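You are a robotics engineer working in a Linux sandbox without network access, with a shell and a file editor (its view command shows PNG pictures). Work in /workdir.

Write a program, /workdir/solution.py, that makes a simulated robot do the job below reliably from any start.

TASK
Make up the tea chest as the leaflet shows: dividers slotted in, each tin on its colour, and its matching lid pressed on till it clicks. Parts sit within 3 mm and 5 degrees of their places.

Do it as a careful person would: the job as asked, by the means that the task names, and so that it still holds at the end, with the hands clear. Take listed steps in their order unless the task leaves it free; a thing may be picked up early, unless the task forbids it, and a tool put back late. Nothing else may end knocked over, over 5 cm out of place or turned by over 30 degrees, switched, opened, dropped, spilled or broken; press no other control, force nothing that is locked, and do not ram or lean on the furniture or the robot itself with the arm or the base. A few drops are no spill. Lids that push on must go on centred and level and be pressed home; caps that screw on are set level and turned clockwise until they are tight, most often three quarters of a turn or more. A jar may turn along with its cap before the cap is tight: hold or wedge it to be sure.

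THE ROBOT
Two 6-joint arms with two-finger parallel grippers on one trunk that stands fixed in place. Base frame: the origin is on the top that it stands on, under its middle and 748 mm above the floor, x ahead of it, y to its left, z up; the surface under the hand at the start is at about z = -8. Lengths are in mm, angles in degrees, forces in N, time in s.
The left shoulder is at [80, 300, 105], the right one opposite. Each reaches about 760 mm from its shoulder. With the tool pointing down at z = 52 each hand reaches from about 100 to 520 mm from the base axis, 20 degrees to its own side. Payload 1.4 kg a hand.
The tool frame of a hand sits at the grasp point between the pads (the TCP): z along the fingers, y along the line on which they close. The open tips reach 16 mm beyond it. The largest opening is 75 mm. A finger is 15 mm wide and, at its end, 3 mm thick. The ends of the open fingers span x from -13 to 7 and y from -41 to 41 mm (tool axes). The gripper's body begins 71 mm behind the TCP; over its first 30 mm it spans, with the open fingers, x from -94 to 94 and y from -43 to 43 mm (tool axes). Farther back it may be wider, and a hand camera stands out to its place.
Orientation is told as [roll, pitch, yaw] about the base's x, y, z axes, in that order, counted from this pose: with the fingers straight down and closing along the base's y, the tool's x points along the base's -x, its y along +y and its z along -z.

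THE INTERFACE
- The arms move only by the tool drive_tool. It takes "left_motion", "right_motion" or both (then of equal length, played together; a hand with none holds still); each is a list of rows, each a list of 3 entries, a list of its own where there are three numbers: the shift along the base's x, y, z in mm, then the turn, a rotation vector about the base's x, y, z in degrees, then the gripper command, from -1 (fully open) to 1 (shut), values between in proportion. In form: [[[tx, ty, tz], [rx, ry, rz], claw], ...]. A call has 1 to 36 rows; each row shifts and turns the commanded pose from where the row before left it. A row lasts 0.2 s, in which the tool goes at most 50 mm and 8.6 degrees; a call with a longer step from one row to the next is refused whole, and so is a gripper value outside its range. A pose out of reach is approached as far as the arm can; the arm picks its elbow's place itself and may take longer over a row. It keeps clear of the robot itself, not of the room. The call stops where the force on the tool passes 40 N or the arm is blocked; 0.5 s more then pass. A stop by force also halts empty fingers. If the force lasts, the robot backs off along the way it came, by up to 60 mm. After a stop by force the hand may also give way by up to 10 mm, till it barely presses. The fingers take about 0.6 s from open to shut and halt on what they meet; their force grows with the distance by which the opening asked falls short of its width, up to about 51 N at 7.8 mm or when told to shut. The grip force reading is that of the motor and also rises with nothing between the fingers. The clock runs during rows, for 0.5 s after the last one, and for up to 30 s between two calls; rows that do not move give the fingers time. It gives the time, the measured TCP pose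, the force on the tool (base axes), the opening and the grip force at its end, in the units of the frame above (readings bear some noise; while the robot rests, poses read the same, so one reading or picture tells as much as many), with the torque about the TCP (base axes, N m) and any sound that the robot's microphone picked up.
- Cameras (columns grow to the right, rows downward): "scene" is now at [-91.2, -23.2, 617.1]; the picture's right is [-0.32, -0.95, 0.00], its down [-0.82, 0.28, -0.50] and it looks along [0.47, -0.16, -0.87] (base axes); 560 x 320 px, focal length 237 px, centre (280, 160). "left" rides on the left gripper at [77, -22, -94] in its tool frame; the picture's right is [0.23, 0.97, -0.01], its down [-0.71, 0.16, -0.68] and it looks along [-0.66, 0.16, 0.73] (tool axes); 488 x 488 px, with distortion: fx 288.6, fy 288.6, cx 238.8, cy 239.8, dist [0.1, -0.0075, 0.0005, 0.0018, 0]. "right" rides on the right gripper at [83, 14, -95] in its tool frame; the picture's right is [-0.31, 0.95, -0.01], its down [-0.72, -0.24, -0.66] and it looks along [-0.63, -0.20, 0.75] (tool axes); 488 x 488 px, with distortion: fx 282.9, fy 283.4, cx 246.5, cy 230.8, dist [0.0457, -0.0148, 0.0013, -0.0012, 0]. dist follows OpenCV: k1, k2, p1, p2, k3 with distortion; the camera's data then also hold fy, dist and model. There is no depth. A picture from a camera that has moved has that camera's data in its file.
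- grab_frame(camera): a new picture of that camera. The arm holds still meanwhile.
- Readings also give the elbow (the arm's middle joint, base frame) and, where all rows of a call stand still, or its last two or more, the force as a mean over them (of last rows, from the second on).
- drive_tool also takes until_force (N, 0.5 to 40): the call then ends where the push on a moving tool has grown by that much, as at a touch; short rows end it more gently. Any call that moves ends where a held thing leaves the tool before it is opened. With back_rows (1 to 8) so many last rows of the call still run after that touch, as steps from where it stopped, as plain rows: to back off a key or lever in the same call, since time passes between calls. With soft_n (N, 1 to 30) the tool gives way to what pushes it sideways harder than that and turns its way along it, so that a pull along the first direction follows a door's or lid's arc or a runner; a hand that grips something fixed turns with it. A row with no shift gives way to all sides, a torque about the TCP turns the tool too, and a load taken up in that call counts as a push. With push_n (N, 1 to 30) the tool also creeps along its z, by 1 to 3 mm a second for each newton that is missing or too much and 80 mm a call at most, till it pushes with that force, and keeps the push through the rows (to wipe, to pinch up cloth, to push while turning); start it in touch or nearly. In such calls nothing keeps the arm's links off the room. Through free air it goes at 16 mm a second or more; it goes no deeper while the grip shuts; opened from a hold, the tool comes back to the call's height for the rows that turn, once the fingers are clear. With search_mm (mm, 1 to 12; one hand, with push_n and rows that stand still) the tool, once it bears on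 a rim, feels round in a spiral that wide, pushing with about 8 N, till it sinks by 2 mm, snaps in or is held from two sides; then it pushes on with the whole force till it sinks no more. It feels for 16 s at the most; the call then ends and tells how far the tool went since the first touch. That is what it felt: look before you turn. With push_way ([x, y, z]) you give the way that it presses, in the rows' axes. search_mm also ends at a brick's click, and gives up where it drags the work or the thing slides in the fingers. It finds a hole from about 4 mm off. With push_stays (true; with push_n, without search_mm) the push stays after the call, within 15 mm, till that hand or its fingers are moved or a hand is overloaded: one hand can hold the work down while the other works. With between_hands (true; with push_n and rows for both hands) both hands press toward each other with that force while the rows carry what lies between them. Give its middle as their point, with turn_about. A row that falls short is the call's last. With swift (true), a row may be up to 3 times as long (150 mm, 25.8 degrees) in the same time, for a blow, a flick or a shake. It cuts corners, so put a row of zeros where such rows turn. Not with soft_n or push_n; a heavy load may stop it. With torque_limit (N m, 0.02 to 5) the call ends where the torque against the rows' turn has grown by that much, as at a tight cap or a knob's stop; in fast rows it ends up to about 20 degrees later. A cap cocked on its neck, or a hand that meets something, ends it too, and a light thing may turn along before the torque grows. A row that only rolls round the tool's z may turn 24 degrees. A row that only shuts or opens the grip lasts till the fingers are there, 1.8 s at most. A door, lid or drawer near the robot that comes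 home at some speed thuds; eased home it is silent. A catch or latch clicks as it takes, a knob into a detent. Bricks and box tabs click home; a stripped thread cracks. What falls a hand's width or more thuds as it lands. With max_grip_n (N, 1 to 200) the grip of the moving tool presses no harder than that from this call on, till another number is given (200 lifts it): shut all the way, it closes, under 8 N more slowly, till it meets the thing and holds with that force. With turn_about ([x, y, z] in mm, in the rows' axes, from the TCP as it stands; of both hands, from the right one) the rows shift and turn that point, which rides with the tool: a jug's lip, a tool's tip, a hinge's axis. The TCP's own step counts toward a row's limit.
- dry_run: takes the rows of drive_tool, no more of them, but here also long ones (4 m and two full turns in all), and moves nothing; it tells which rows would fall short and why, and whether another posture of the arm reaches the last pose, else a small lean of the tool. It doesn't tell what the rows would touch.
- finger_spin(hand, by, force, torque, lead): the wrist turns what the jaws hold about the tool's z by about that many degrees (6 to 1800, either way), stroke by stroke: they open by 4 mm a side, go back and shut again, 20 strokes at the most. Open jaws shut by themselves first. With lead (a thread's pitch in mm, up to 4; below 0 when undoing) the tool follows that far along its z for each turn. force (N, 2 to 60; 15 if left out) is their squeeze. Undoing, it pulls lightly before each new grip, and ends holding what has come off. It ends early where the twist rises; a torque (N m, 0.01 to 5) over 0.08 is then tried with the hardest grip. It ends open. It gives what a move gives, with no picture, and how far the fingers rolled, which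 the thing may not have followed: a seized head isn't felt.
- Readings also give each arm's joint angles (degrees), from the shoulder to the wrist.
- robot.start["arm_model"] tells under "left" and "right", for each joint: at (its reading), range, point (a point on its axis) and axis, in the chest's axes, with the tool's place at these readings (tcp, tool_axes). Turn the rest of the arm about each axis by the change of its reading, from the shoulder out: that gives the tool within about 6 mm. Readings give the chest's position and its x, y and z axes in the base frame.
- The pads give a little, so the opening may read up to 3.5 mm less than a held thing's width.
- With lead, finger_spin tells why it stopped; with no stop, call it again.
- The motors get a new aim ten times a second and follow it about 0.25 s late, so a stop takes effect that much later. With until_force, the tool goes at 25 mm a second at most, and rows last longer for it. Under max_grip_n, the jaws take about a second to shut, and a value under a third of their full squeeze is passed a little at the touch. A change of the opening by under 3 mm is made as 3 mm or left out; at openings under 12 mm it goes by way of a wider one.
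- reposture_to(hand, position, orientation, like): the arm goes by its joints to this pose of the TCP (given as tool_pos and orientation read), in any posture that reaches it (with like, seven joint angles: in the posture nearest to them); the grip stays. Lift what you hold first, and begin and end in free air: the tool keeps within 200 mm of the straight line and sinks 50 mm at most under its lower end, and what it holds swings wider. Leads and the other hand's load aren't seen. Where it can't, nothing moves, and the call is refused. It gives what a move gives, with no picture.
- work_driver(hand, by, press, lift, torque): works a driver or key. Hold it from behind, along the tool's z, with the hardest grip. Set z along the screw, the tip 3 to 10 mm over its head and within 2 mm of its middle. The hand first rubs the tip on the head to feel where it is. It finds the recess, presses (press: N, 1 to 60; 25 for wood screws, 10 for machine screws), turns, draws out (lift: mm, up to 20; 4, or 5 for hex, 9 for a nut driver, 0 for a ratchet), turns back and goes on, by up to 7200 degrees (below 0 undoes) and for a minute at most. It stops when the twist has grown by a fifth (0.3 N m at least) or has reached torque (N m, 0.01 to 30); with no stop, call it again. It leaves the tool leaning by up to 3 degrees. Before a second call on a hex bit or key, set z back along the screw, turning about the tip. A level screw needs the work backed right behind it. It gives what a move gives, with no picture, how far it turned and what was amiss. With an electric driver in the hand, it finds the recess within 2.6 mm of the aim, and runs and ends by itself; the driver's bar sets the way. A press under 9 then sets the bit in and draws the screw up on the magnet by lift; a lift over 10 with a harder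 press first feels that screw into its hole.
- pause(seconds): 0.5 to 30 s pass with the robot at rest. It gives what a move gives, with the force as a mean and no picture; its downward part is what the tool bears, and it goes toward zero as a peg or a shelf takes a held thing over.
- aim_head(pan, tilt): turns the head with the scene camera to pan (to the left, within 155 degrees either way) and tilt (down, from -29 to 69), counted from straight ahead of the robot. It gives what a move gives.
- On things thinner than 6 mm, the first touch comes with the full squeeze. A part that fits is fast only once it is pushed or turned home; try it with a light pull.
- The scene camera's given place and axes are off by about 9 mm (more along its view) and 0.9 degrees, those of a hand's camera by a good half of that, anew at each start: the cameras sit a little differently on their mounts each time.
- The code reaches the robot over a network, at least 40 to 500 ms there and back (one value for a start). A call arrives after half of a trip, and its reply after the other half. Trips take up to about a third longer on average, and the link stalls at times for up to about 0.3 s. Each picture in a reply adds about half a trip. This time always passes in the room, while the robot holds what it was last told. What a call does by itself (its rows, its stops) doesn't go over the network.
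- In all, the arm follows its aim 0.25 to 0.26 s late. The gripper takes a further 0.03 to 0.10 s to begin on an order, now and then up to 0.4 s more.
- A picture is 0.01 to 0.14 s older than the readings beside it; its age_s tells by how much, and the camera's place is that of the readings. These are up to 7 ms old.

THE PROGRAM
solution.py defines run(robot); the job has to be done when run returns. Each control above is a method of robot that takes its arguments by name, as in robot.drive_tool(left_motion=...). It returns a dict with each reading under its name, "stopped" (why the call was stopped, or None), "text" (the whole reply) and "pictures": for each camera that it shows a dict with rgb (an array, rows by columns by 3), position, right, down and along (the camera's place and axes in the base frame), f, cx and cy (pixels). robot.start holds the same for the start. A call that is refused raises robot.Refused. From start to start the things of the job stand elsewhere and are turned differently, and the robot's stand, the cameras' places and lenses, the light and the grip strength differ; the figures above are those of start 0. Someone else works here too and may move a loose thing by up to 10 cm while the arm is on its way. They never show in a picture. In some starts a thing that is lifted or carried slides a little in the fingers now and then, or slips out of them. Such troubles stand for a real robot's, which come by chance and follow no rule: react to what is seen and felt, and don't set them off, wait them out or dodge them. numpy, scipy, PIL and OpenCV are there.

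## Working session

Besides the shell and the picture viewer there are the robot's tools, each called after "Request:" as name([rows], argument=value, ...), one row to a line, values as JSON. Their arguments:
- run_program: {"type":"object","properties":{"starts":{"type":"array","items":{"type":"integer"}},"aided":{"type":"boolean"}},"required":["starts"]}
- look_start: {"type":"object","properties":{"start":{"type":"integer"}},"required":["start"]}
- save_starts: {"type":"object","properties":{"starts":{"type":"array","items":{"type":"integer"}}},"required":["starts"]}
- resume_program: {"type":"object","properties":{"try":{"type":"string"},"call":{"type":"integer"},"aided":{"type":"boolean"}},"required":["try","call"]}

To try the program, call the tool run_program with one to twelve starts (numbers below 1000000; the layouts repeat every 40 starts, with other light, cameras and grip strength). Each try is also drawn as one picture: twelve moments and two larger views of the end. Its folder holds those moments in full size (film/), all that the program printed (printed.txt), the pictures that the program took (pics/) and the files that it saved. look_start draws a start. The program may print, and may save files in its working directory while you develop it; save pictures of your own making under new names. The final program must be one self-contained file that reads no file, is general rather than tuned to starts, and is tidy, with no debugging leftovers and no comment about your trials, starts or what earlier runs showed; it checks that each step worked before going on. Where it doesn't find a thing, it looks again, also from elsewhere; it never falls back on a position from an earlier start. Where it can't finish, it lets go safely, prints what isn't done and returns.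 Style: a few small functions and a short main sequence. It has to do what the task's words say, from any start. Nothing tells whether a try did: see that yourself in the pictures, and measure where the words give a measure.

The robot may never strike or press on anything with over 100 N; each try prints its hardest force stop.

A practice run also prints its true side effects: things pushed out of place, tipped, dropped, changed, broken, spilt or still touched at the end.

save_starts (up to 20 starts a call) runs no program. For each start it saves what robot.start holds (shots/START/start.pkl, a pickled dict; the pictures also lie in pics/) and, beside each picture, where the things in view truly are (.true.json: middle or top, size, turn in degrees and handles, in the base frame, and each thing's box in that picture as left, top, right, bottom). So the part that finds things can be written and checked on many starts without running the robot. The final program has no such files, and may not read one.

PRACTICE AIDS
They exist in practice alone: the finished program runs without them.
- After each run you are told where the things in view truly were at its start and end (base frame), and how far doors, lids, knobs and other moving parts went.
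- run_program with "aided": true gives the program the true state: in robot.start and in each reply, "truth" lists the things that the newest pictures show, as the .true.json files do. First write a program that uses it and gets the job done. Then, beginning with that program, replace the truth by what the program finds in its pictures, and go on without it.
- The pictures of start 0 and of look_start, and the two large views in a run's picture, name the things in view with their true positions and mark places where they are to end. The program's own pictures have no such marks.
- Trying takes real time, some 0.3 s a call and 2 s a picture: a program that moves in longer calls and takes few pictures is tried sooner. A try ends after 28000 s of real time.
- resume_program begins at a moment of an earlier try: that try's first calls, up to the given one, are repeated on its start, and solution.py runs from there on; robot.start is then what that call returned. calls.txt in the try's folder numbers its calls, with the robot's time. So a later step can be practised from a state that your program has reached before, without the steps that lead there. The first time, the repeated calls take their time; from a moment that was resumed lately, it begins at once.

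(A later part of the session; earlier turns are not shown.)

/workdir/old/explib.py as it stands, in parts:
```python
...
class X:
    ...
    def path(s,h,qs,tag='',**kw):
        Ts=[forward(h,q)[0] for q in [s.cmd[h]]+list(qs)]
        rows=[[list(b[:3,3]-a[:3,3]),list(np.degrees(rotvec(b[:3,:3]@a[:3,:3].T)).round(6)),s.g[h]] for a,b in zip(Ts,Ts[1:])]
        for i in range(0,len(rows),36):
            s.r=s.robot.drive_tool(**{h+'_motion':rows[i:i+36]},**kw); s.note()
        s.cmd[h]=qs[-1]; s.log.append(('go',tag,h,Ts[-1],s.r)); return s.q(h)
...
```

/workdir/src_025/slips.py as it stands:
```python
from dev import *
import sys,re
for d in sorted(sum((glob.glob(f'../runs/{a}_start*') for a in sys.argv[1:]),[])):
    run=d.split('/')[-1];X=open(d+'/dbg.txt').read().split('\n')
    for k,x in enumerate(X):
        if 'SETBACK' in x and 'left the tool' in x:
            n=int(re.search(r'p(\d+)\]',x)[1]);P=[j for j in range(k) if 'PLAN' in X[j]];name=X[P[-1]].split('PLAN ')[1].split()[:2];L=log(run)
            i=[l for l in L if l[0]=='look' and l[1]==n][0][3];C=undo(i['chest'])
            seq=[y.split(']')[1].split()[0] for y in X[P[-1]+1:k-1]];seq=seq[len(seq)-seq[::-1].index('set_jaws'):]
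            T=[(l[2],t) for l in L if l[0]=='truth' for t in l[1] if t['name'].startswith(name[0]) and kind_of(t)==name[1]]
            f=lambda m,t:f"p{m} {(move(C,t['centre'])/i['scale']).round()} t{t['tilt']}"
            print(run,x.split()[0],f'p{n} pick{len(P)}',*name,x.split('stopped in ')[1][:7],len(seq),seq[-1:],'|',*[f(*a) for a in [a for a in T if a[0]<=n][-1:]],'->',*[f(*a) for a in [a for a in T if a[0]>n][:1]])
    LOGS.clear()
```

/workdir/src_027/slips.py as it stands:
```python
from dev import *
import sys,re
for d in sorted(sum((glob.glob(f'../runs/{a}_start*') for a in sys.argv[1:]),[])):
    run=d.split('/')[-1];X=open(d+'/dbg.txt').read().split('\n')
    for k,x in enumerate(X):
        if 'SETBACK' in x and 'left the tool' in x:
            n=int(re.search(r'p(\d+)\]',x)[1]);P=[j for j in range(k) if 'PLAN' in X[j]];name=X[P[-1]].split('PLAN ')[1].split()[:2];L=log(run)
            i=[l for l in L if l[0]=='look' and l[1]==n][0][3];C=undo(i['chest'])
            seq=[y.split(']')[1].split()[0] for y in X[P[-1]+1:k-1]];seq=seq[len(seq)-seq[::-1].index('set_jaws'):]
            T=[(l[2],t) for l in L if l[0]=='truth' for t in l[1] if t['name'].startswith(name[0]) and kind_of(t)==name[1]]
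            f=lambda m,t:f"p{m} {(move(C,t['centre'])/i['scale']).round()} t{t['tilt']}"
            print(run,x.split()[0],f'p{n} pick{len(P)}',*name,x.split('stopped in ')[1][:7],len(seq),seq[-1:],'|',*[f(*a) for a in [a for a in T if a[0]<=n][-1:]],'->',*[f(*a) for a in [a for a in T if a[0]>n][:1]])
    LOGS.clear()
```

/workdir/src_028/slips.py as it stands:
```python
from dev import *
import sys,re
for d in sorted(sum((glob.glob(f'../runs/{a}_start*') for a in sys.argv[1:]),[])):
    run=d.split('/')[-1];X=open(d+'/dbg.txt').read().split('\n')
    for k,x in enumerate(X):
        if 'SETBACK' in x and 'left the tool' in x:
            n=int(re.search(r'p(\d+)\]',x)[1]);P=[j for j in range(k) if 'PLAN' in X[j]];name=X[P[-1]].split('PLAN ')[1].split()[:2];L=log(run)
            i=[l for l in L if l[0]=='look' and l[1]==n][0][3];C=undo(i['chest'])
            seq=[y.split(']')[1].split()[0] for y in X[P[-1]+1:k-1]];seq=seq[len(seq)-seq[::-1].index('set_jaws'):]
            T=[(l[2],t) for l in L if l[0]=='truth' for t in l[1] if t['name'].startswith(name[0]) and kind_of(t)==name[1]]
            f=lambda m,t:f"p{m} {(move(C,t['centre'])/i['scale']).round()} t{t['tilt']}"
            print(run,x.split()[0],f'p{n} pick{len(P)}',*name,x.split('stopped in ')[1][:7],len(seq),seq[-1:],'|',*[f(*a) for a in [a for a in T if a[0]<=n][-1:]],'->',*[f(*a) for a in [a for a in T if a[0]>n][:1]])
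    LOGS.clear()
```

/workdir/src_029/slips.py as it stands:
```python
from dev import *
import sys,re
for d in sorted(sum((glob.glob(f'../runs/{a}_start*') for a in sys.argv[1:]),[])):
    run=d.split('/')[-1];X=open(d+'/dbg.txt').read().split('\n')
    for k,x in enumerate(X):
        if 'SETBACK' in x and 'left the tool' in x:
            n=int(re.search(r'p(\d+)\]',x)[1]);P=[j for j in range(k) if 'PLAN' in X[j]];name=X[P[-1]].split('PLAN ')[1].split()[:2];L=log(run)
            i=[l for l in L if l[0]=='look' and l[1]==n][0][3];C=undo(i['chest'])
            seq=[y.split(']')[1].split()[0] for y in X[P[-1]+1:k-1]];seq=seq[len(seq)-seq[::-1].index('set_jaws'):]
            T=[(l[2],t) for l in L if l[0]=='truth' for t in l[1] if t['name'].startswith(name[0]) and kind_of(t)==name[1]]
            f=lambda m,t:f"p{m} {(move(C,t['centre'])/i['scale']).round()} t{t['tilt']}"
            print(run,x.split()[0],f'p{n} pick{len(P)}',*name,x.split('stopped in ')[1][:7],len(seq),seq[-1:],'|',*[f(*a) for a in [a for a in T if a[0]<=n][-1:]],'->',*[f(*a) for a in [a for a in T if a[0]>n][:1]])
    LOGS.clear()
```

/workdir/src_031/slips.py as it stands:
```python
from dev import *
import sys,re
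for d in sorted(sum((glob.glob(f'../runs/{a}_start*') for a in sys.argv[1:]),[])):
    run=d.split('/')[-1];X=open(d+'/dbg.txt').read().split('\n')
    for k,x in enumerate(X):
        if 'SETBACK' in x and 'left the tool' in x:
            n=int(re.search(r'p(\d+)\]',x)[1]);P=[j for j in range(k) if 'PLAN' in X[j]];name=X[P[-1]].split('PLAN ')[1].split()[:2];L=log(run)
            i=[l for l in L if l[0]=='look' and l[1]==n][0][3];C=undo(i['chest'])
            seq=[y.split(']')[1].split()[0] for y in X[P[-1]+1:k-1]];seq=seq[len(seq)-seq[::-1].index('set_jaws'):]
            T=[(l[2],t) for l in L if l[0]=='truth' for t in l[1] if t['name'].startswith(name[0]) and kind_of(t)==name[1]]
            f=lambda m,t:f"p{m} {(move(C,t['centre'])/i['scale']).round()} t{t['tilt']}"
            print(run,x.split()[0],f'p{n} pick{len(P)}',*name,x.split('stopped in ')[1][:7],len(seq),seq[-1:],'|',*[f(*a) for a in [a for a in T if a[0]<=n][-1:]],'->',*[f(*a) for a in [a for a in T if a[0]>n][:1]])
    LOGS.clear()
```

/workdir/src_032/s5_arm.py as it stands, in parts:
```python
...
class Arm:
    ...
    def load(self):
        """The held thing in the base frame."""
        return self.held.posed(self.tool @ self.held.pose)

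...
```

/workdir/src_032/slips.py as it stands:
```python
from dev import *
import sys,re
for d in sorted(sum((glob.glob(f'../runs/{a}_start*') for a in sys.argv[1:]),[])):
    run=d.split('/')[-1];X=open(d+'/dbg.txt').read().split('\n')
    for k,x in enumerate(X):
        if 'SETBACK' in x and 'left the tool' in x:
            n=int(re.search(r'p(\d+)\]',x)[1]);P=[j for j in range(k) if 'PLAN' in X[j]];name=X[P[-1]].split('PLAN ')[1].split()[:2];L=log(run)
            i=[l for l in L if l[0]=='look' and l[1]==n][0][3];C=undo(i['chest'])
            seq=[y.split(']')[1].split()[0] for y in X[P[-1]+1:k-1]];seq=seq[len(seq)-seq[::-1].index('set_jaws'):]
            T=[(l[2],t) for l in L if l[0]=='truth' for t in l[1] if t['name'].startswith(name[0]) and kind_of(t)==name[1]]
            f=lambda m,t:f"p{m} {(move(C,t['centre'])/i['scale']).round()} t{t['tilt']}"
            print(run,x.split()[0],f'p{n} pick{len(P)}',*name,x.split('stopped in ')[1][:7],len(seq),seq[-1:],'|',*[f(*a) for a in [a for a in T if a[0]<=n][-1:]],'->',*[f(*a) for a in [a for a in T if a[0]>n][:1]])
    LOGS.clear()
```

```bash
cd /workdir; cp final_032.py solution.py; cmp solution.py runs/032_start164/solution.py && echo restored; ls runs | tail -3; cat tools/ev.sh; cd src; OMP_NUM_THREADS=1 python slips.py 033 2>&1 | tail -20
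```

```text
restored
032_start517
033_start164
033_start174
#!/bin/bash
# ev.sh RUN_START from to [all]  : events between pictures
f=/workdir/runs/${1/_/_start}/dbg.txt
if [ -z "$4" ]; then P="PLAN|INSPECT|SETBACK|heard|stopped"; else P="$4"; fi
awk -v a=$2 -v b=$3 '{n=$2;gsub(/[p\]]/,"",n); if(n+0>=a&&n+0<=b)print}' $f | grep -E "$P" | sed -E 's/ calls.*//; s/^\[[0-9]+s /[/; s/ +/ /g; s/\. / /g; s/\.\]/]/g; s/ via None.*//; s/\(the readings.*//' | cut -c1-140 | uniq
033_start174 [1605s p175 pick20 purple lid row 5 ( 0 [] | p169 [  51. -348.   46.] t0 ->
```

```bash
cd /workdir; export OMP_NUM_THREADS=1; python - <<'E'
import json, numpy as np, cv2
np.set_printoptions(precision=2,suppress=True)
d='runs/032_start164/pics/'
def at(n,px,z):
    j=json.load(open(d+n+'.json')); x,y=np.array(px)*488/240
    r=np.array(j['along'])+(x-j['cx'])/j['f']*np.array(j['right'])+(y-j['cy'])/j['f']*np.array(j['down'])
    p=np.array(j['position']); return (p+r*(z-p[2])/r[2]).round()
print('red 254',at('254_left',(200,104),17),'orange 254',at('254_left',(93,182),28),'orange 675',at('675_left',(106,82),28))
for n in('243_left','254_left'):
    j=json.load(open(d+n+'.json')); print(n,j['position'],j['along'])
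cv2.imwrite('/tmp/two.png',np.hstack([cv2.imread(d+n+'.png') for n in('236_left','243_left','254_left')]))
E
grep -n "def " src/s5_arm.py src/s6_room.py | cut -c1-150 | head -90; sed -n '/def send/,/def slide/p' src/s5_arm.py; sed -n '/def travel/,/def park/p' src/s6_room.py src/s7_plan.py | head -70
```

```text
red 254 [139. 101.  17.] orange 254 [372. 265.  28.] orange 675 [456. 279.  28.]
243_left [17.1, 125.4, 91.2] [0.9634, 0.1961, -0.1829]
254_left [276.8, 98.6, 332.2] [0.0998, 0.0953, -0.9905]
src/s5_arm.py:19:    def __init__(self, robot, hand):
src/s5_arm.py:30:    def read(self, reply):
src/s5_arm.py:35:    def q(self):
src/s5_arm.py:39:    def tool(self):
src/s5_arm.py:43:    def load(self):
src/s5_arm.py:48:    def slack(self):
src/s5_arm.py:52:    def tool_at(self, q):
src/s5_arm.py:55:    def joints_for(self, tool):
src/s5_arm.py:58:    def reach(self, points):
src/s5_arm.py:62:    def joints_near(self, tool, bend=8.5 * DEGREE):
src/s5_arm.py:69:    def wake(self):
src/s5_arm.py:79:    def row(self, step):
src/s5_arm.py:82:    def send(self, aims):
src/s5_arm.py:102:    def clears_body(self, tools):
src/s5_arm.py:115:    def balked(self, reason):
src/s5_arm.py:120:    def follow(self, path, learn=0.7):
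src/s5_arm.py:130:    def glide(self, waypoints, step=22.0, learn=0.5):
src/s5_arm.py:138:    def slide(self, tool, learn=0.6):
src/s5_arm.py:143:    def hovering(self, tool, height):
src/s5_arm.py:148:    def sink(self, depth, pushes=5):
src/s5_arm.py:158:    def pulse(self, turns):
src/s5_arm.py:165:    def settle(self, tool, across=0.8, height=2.0, yaw=1.0, point=np.zeros(3)):
src/s5_arm.py:181:    def press(self, force, point):
src/s5_arm.py:189:    def set_jaws(self, opening):
src/s5_arm.py:193:    def look(self, past_fingers=True):
src/s5_arm.py:200:    def would_show(self, cameras, points, reach, steepness, margin=4):
src/s5_arm.py:209:    def measure_mount(self, view):
src/s5_arm.py:216:def joint_margin(q):
src/s5_arm.py:220:def ball_gap(tools, balls, solids, far):
src/s5_arm.py:226:def body_gap(arm, q, opening, solids, far=30.0):
src/s5_arm.py:234:def keep_out_gap(arm, q, opening):
src/s5_arm.py:246:def arm_gap(arm, q, solids, far=30.0):
src/s6_room.py:9:    def __init__(self, kind, position, yaw=0.0, colour=None, below=None):
src/s6_room.py:14:    def goal(self, chest):
src/s6_room.py:18:def leaflet_steps(colours):
src/s6_room.py:26:def spot_chest(robot):
src/s6_room.py:41:    def __init__(self, robot):
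src/s6_room.py:54:    def empty_seats(self):
src/s6_room.py:57:    def lose(self, thing):
src/s6_room.py:62:    def parts(self, but=None):
src/s6_room.py:65:    def obstacles(self, but=None):
src/s6_room.py:72:    def skyline(self):
src/s6_room.py:76:    def travel(self, arm, goal):
src/s6_room.py:78:        def hoisted(q, rise, pull):
src/s6_room.py:90:    def park(self, arm):
src/s6_room.py:94:    def use(self, arm):
src/s6_room.py:104:    def outlooks(self, arm):
src/s6_room.py:114:    def sight_chest(self, view, shift=2.0, degrees=0.35, screens=(), rounds=3):
src/s6_room.py:126:def chest_outlooks(bench, arm, count=7):
src/s6_room.py:137:def adjust(bench, sightings):
src/s6_room.py:143:    def misfit(state):
src/s6_room.py:155:def calibrate(bench):
src/s6_room.py:186:def dot_colours(seen):
src/s6_room.py:203:def stock(bench):
src/s6_room.py:214:def rank(thing):
src/s6_room.py:218:def clash(one, other):
src/s6_room.py:223:def alike(one, other):
src/s6_room.py:227:def refit(bench, view, thing, shift=3.0):
src/s6_room.py:236:def appraise(bench, finder, guess):
src/s6_room.py:247:def believable(finder, thing):
src/s6_room.py:256:def scan(bench, view, reach=480.0):
src/s6_room.py:286:def bedded(bench, thing, eye):
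src/s6_room.py:298:def in_sight(view, thing):
src/s6_room.py:302:def strays(bench, view, kind):
src/s6_room.py:324:def cross_checked(bench, stray, views):
src/s6_room.py:337:def take_stock(bench, looks):
src/s6_room.py:366:def search(bench, seat):
    def send(self, aims):
        """Commands the motors to the aims, one row each unless the step is too long for that."""
        aims = np.clip(aims, JOINT_LOW + DEGREE, JOINT_HIGH - DEGREE)
        poses, rows = forward(self.hand, np.vstack([self.aim, aims]))[0], []
        for step in map(offset, poses, poses[1:]):
            count = int(max(length(step[:3]) / 48, length(step[3:]) / (8.3 * DEGREE))) + 1
            rows += [self.row(step / count)] * count
        self.aim = aims[-1]
        for first in range(0, len(rows), 36):
            try:
                self.read(self.robot.drive_tool(**{self.hand + "_motion": rows[first:first + 36]}))
                stopped = self.reply["stopped"]
            except self.robot.Refused:
                stopped = "a move was refused"
            if stopped or "out of reach" in self.reply["text"]:
                self.wake()
                if stopped or np.abs(self.motors - aims[-1]).max() > 4 * DEGREE:
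                    raise self.balked(stopped or "a pose was out of reach")
                break

    def clears_body(self, tools):
        """Whether the robot's guard against meeting itself lets the hand go through these poses to the last one."""
        aims = np.clip(self.joints_for(tools) - self.bias, JOINT_LOW + DEGREE, JOINT_HIGH - DEGREE)
        if keep_out_gap(self, aims + self.bias, self.opening).min() > 22:
            return True
        poses = forward(self.hand, np.vstack([np.linspace(self.aim, aims[0], 9), aims[1:]]))[0]
        rows = [self.row(step) for step in map(offset, poses, poses[1:])]
        try:
            verdict = self.robot.dry_run(**{self.hand + "_motion": rows})["text"]
        except self.robot.Refused:
            return True
        return not ("body" in verdict and f" {len(rows)} (" in verdict)

    def balked(self, reason):
        """A setback that makes the pose for which the arm was bound less likely to be chosen again."""
        self.dead_ends.append(self.bound_for)
        return Setback(reason)

    def follow(self, path, learn=0.7):
        """Moves along the joint path, each joint led against its friction, and leaves the joints slack at its end."""
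        path = np.clip(np.vstack([self.q, path]) - self.bias, JOINT_LOW + 2.5 * DEGREE, JOINT_HIGH - 2.5 * DEGREE)
        ways = np.sign(np.diff(path, axis=0)) * (np.ptp(path, axis=0) > 0.12 * DEGREE)
        aims = path[1:] + self.leads.mean(0) + ways * np.ptp(self.leads, axis=0) / 2
        self.send([*aims, aims[-1], aims[-1], path[-1] + self.leads.mean(0)])
        missed = np.clip(path[-1] - self.motors, -0.5 * DEGREE, 0.5 * DEGREE)
        self.leads = np.clip(self.leads + learn * missed * [ways[-1] < 0, ways[-1] > 0],
                             [-2 * FRICTION, -0.2 * FRICTION], [0.2 * FRICTION, 2 * FRICTION])

    def glide(self, waypoints, step=22.0, learn=0.5):
        """Moves through the joint waypoints with a soft start and end; step is the mean length of a row."""
        knots = np.vstack([self.q, waypoints])
        marks = np.r_[0, np.cumsum(length(np.diff(knots, axis=0) * [400, 300, 200, 160, 200, 130]) + 1e-6)]
        shares = np.linspace(0, np.pi, int(marks[-1] / step + np.sqrt(marks[-1]) / 4) + 2)[1:]
        path = [np.interp((1 - np.cos(shares)) / 2 * marks[-1], marks, joint) for joint in knots.T]
        self.follow(np.transpose(path), learn)

    def slide(self, tool, learn=0.6):
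    def travel(self, arm, goal):
        """Takes the arm to the goal joints through free air."""
        def hoisted(q, rise, pull):
            tool = arm.tool_at(q)
            lifted = frame(max(self.chest.pose[2, 3] + rise - tool[2, 3], 0) * UP - pull * unit(arm.reach(tool[:3, 3]))) @ tool
            return np.clip(arm.joints_for(lifted), JOINT_LOW + 5 * DEGREE, JOINT_HIGH - 5 * DEGREE)
        routes, gaps = [], []
        for pull, rise in itertools.product((0, 50, -60, 110), (105, 140, 170, 200)):
            routes.append([hoisted(q, rise, pull) for q in (arm.q, goal)])
            gaps.append(arm_gap(arm, np.linspace(*routes[-1], 16), self.skyline()).min())
            if gaps[-1] > 18:
                break
        arm.glide(routes[int(np.argmax(gaps))] + [goal], 20.0 if arm.held else 30.0)

    def park(self, arm):
```

View /tmp/two.png

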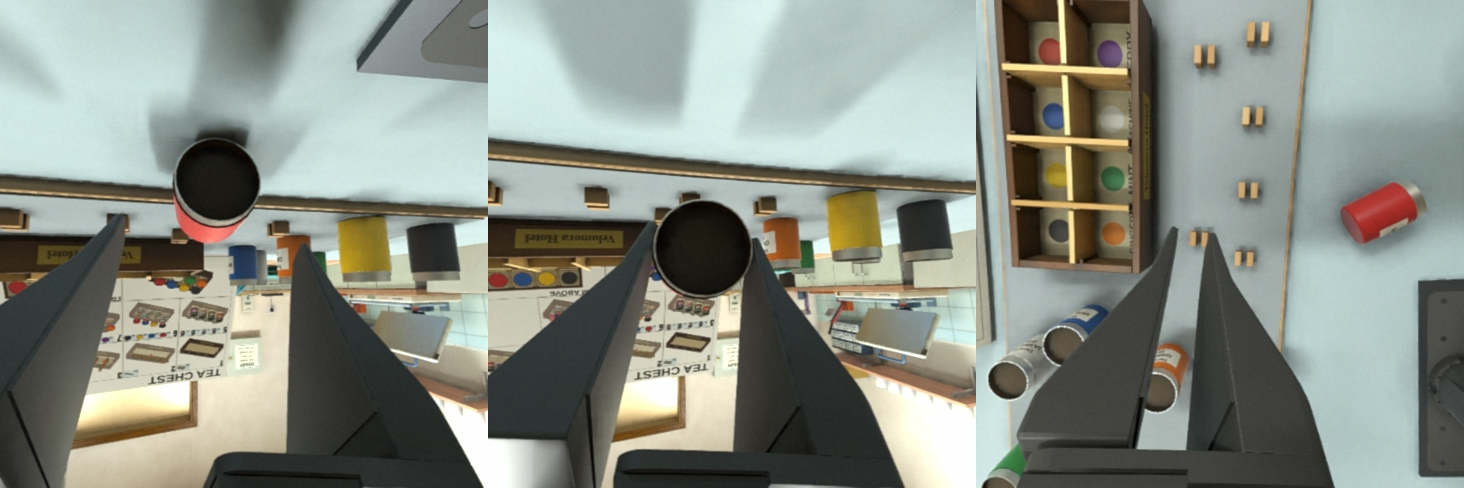

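```bash
cd /workdir; export OMP_NUM_THREADS=1; python - <<'E'
import json, numpy as np, cv2, glob, os
d='runs/032_start164/pics/'
T=[]
for f in sorted(glob.glob(d+'*.json'),key=lambda f:int(os.path.basename(f).split('_')[0])):
    n=int(os.path.basename(f).split('_')[0])
    if 258<=n<=363:
        j=json.load(open(f)); print(os.path.basename(f),j['position'],j['along'])
        t=cv2.resize(cv2.imread(f[:-4]+'png'),(400,400)); cv2.putText(t,os.path.basename(f)[:-5],(2,16),0,.6,(0,0,255),2); T.append(t)
while len(T)%4: T.append(T[0]*0)
cv2.imwrite('/tmp/mid.png',np.vstack([np.hstack(T[i:i+4]) for i in range(0,len(T),4)]))
E
sed -n '57,75p;90,103p;256,285p' src/s6_room.py
```

```text
258_left.json [200.2, 163.7, 195.4] [-0.4413, -0.4626, -0.7689]
260_left.json [198.9, 157.3, 153.8] [-0.4465, -0.4399, -0.7792]
267_left.json [200.0, 158.0, 170.7] [-0.453, -0.445, -0.7725]
283_right.json [94.2, -167.6, 105.2] [0.2884, 0.9551, -0.0675]
286_right.json [93.0, -148.0, 65.7] [0.2853, 0.9552, -0.0788]
294_right.json [92.5, -136.2, 86.5] [0.277, 0.9578, -0.0773]
298_right.json [466.3, -58.8, 239.5] [-0.1769, -0.0317, -0.9837]
303_right.json [465.0, -55.7, 230.6] [-0.1707, -0.0577, -0.9836]
308_right.json [466.9, -55.6, 192.7] [-0.172, -0.0532, -0.9836]
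317_right.json [468.0, -55.9, 187.9] [-0.188, -0.0513, -0.9808]
336_right.json [467.9, -54.5, 187.9] [-0.1961, -0.0505, -0.9792]
344_right.json [469.9, -55.8, 188.1] [-0.2015, -0.0489, -0.9782]
349_right.json [475.8, -72.3, 229.2] [-0.2123, -0.0495, -0.976]
355_left.json [330.3, 216.9, 203.2] [0.8206, 0.0836, -0.5653]
357_left.json [333.4, 209.0, 163.0] [0.8186, 0.1045, -0.5648]
363_left.json [339.3, 208.6, 176.4] [0.8185, 0.108, -0.5644]
    def lose(self, thing):
        """Forgets where the thing was, and makes the places round there worth another look."""
        self.loose = [other for other in self.loose if other is not thing]
        self.interest += thing.sure * (0.01 + 1 / (1 + length((self.places - thing.middle)[:, :2] / 120) ** 6))

    def parts(self, but=None):
        return [thing for thing in self.loose + [seat.thing for seat in self.seats] if thing and thing is not but]

    def obstacles(self, but=None):
        board = np.array([[BOARD_X - BOARD_HALF[0], -BOARD_HALF[1], -99], [BOARD_X + BOARD_HALF[0], BOARD_HALF[1], BOARD]])
        racks = [block((x - 10, y - 9, BOARD), (x + 10, y + 9, BOARD + 13)) for x, y in RACK_FEET]
        ground = self.chest.solids([block((-900, -900, -99), (900, 900, TABLE)), block(*board)])
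        brink = block(*board + [[-3, -3, 0], [3, 3, -5]])
        return ground, self.chest.solids(racks + [brink]) + fixtures(self.chest) + solids_of([self.chest] + self.parts(but))

    def skyline(self):
        """Solids that hold everything that may stand on the table."""
        return fixtures(self.chest) + self.chest.solids([block((-900, -900, -99), (900, 900, 62))])

    def park(self, arm):
        swing = rz(SIDE[arm.hand] * PARKING_SWING)
        self.travel(arm, arm.joints_for(frame(arm_base(arm.hand) + swing @ [210, 0, 45], swing @ DOWN)))

    def use(self, arm):
        """Gives this arm the room over the table."""
        if arm is not self.busy:
            other = self.arms[1 - self.arms.index(arm)]
            if other is not self.busy:
                other.wake()
            self.park(other)
            arm.wake()
            self.busy = arm

def scan(bench, view, reach=480.0):
    """Brings the list of loose parts up to date with a picture."""
    chest = bench.chest
    view = view.without(fixtures(chest) + chest.solids([CHEST_HULL]) + solids_of(seat.thing for seat in bench.seats if seat.thing))
    ground = on_ground(chest, lattice(np.arange(-460, 290, 4), np.arange(-620, 621, 4)))
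    ground = ground[(length(ground - view.eye) < reach) & (unit(ground - view.eye)[:, 2] < -0.42)]
    finder, confirmed, kinds = Finder(view), [], sorted({seat.kind for seat in bench.empty_seats()})
    bench.loose = [thing for thing in bench.loose if thing.sure or thing.kind in kinds]
    for old in list(bench.loose):
        screened = hidden(view.eye, old.cloud(), solids_of(other for other in bench.parts(old) if other.sure)).mean()
        if well_seen(view, old) and length(ground - old.middle).min() < 32 and screened < 0.1:
            new = appraise(bench, finder, old)
            if believable(finder, new) or (old.sure and new.score > LEAST_SCORE[new.kind][new.on_side] - 0.08):
                old.pose, old.readings, old.score, old.sure = new.pose, new.readings, (old.score + new.score) / 2, True
                confirmed.append(old)
            else:
                bench.lose(old)
    guesses = [guess for kind in kinds for guess in finder.guesses(kind, ground, ways_to_rest(kind), 14 if kind in ROUND else 5)
               if view.shows(guess.cloud()).mean() > 0.55 and not any(old.score > 0.75 and clash(guess, old) for old in confirmed)]
    fresh = [thing for thing in (appraise(bench, finder, guess) for guess in guesses)
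             if believable(finder, thing) and not any(old.sure and alike(old, thing) for old in bench.loose)]
    kept, claimed = [], np.zeros(view.usable.shape, bool)
    for thing in sorted(bench.loose + fresh, key=rank, reverse=True):
        pixels = view.hull(thing.cloud()) * view.usable > 0
        if not any(clash(thing, other) for other in kept) and (thing not in fresh or claimed[pixels].mean() < 0.35):
            kept.append(thing)
            claimed |= pixels
    bench.loose = kept
```

View /tmp/mid.png

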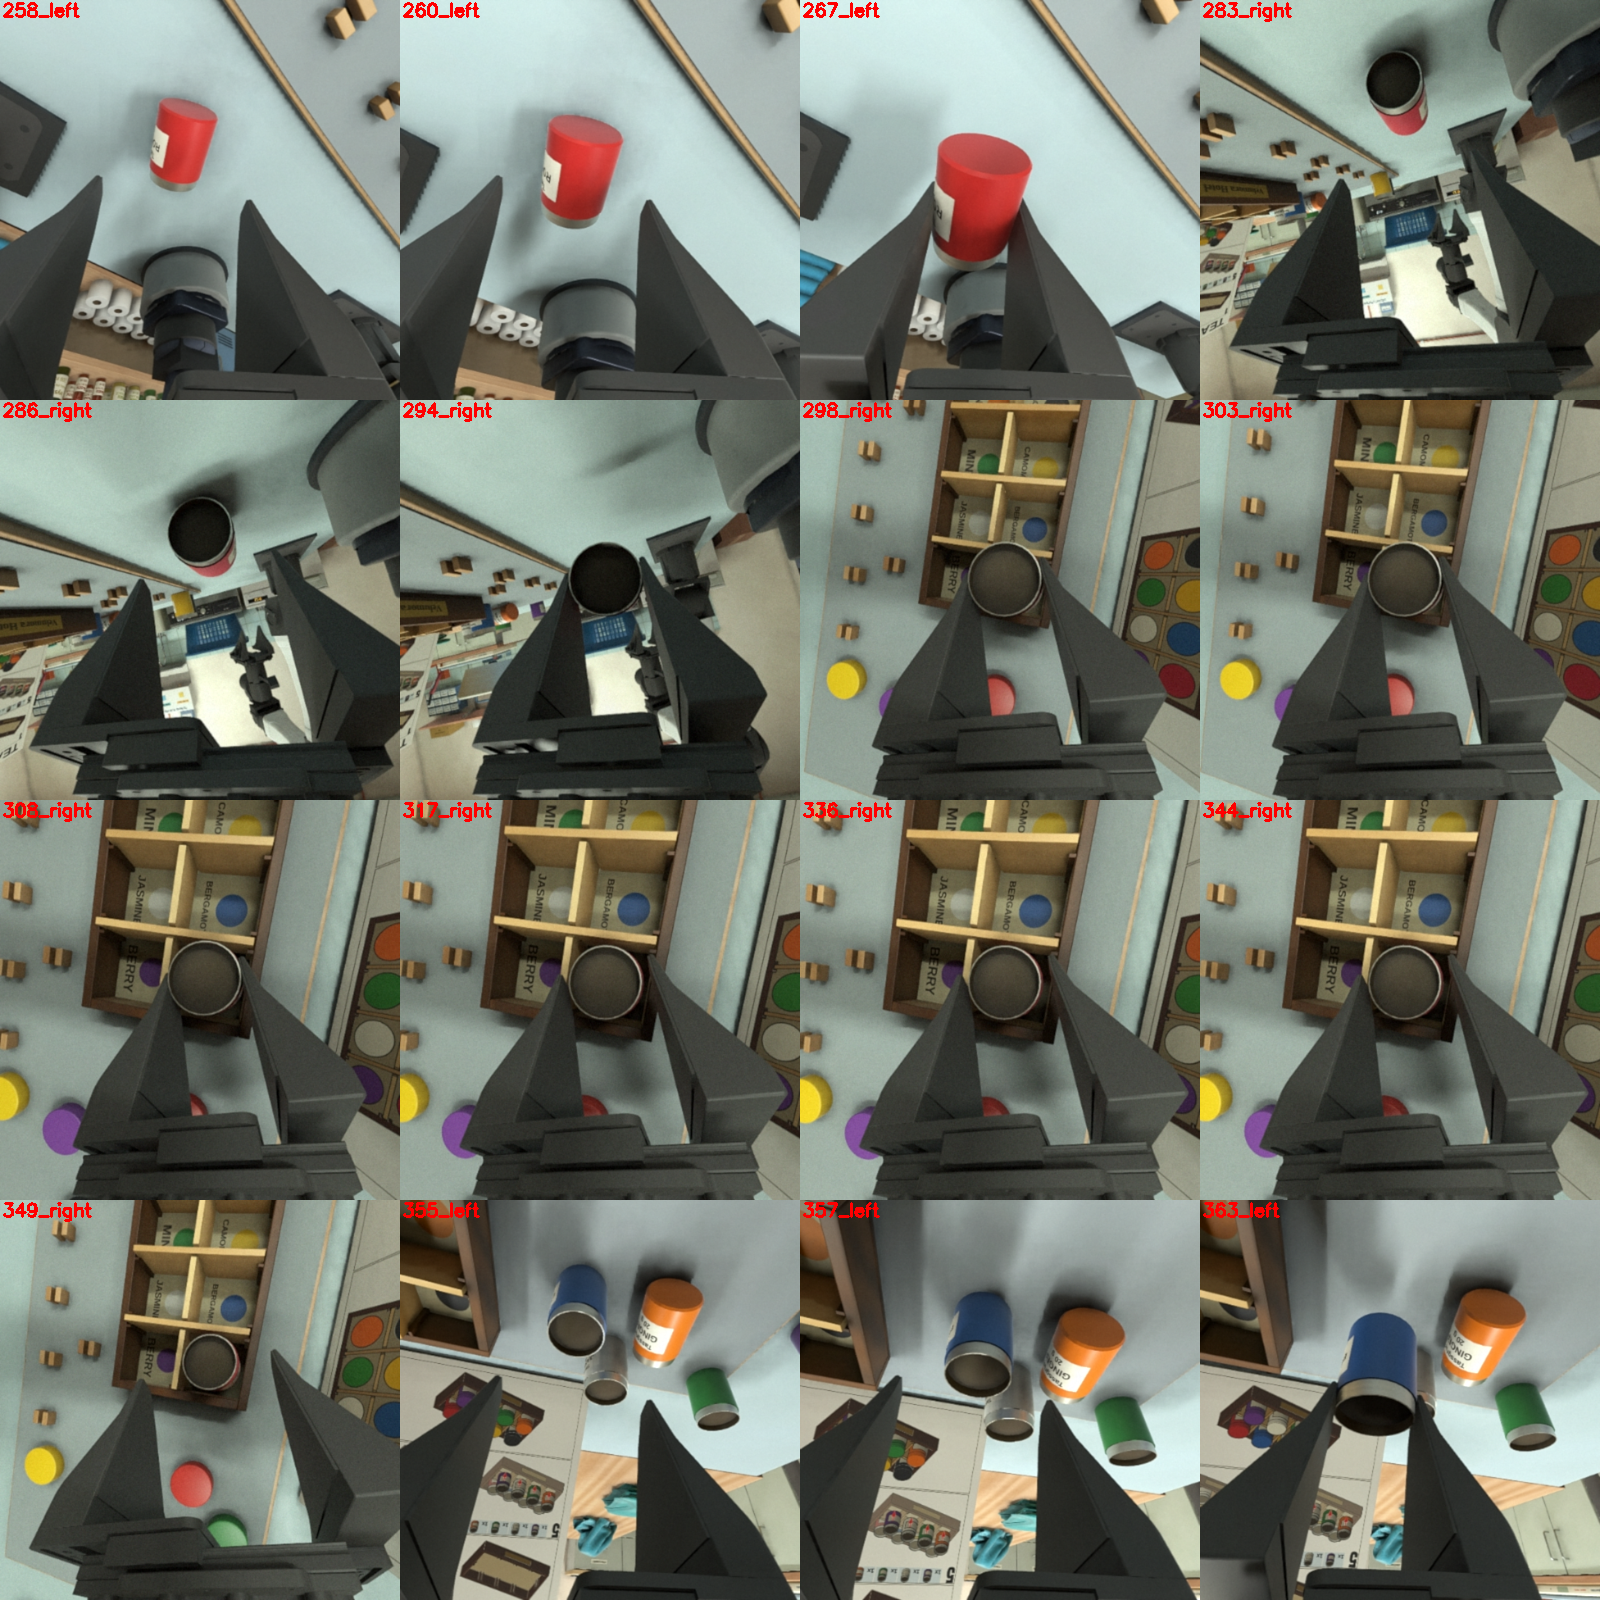

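```bash
cd /workdir; cmp solution.py runs/032_start164/solution.py && echo "tidy final in place"; grep -c -i -E "dbg|pickle|truth|open\(" solution.py
```

```text
tidy final in place
0
```

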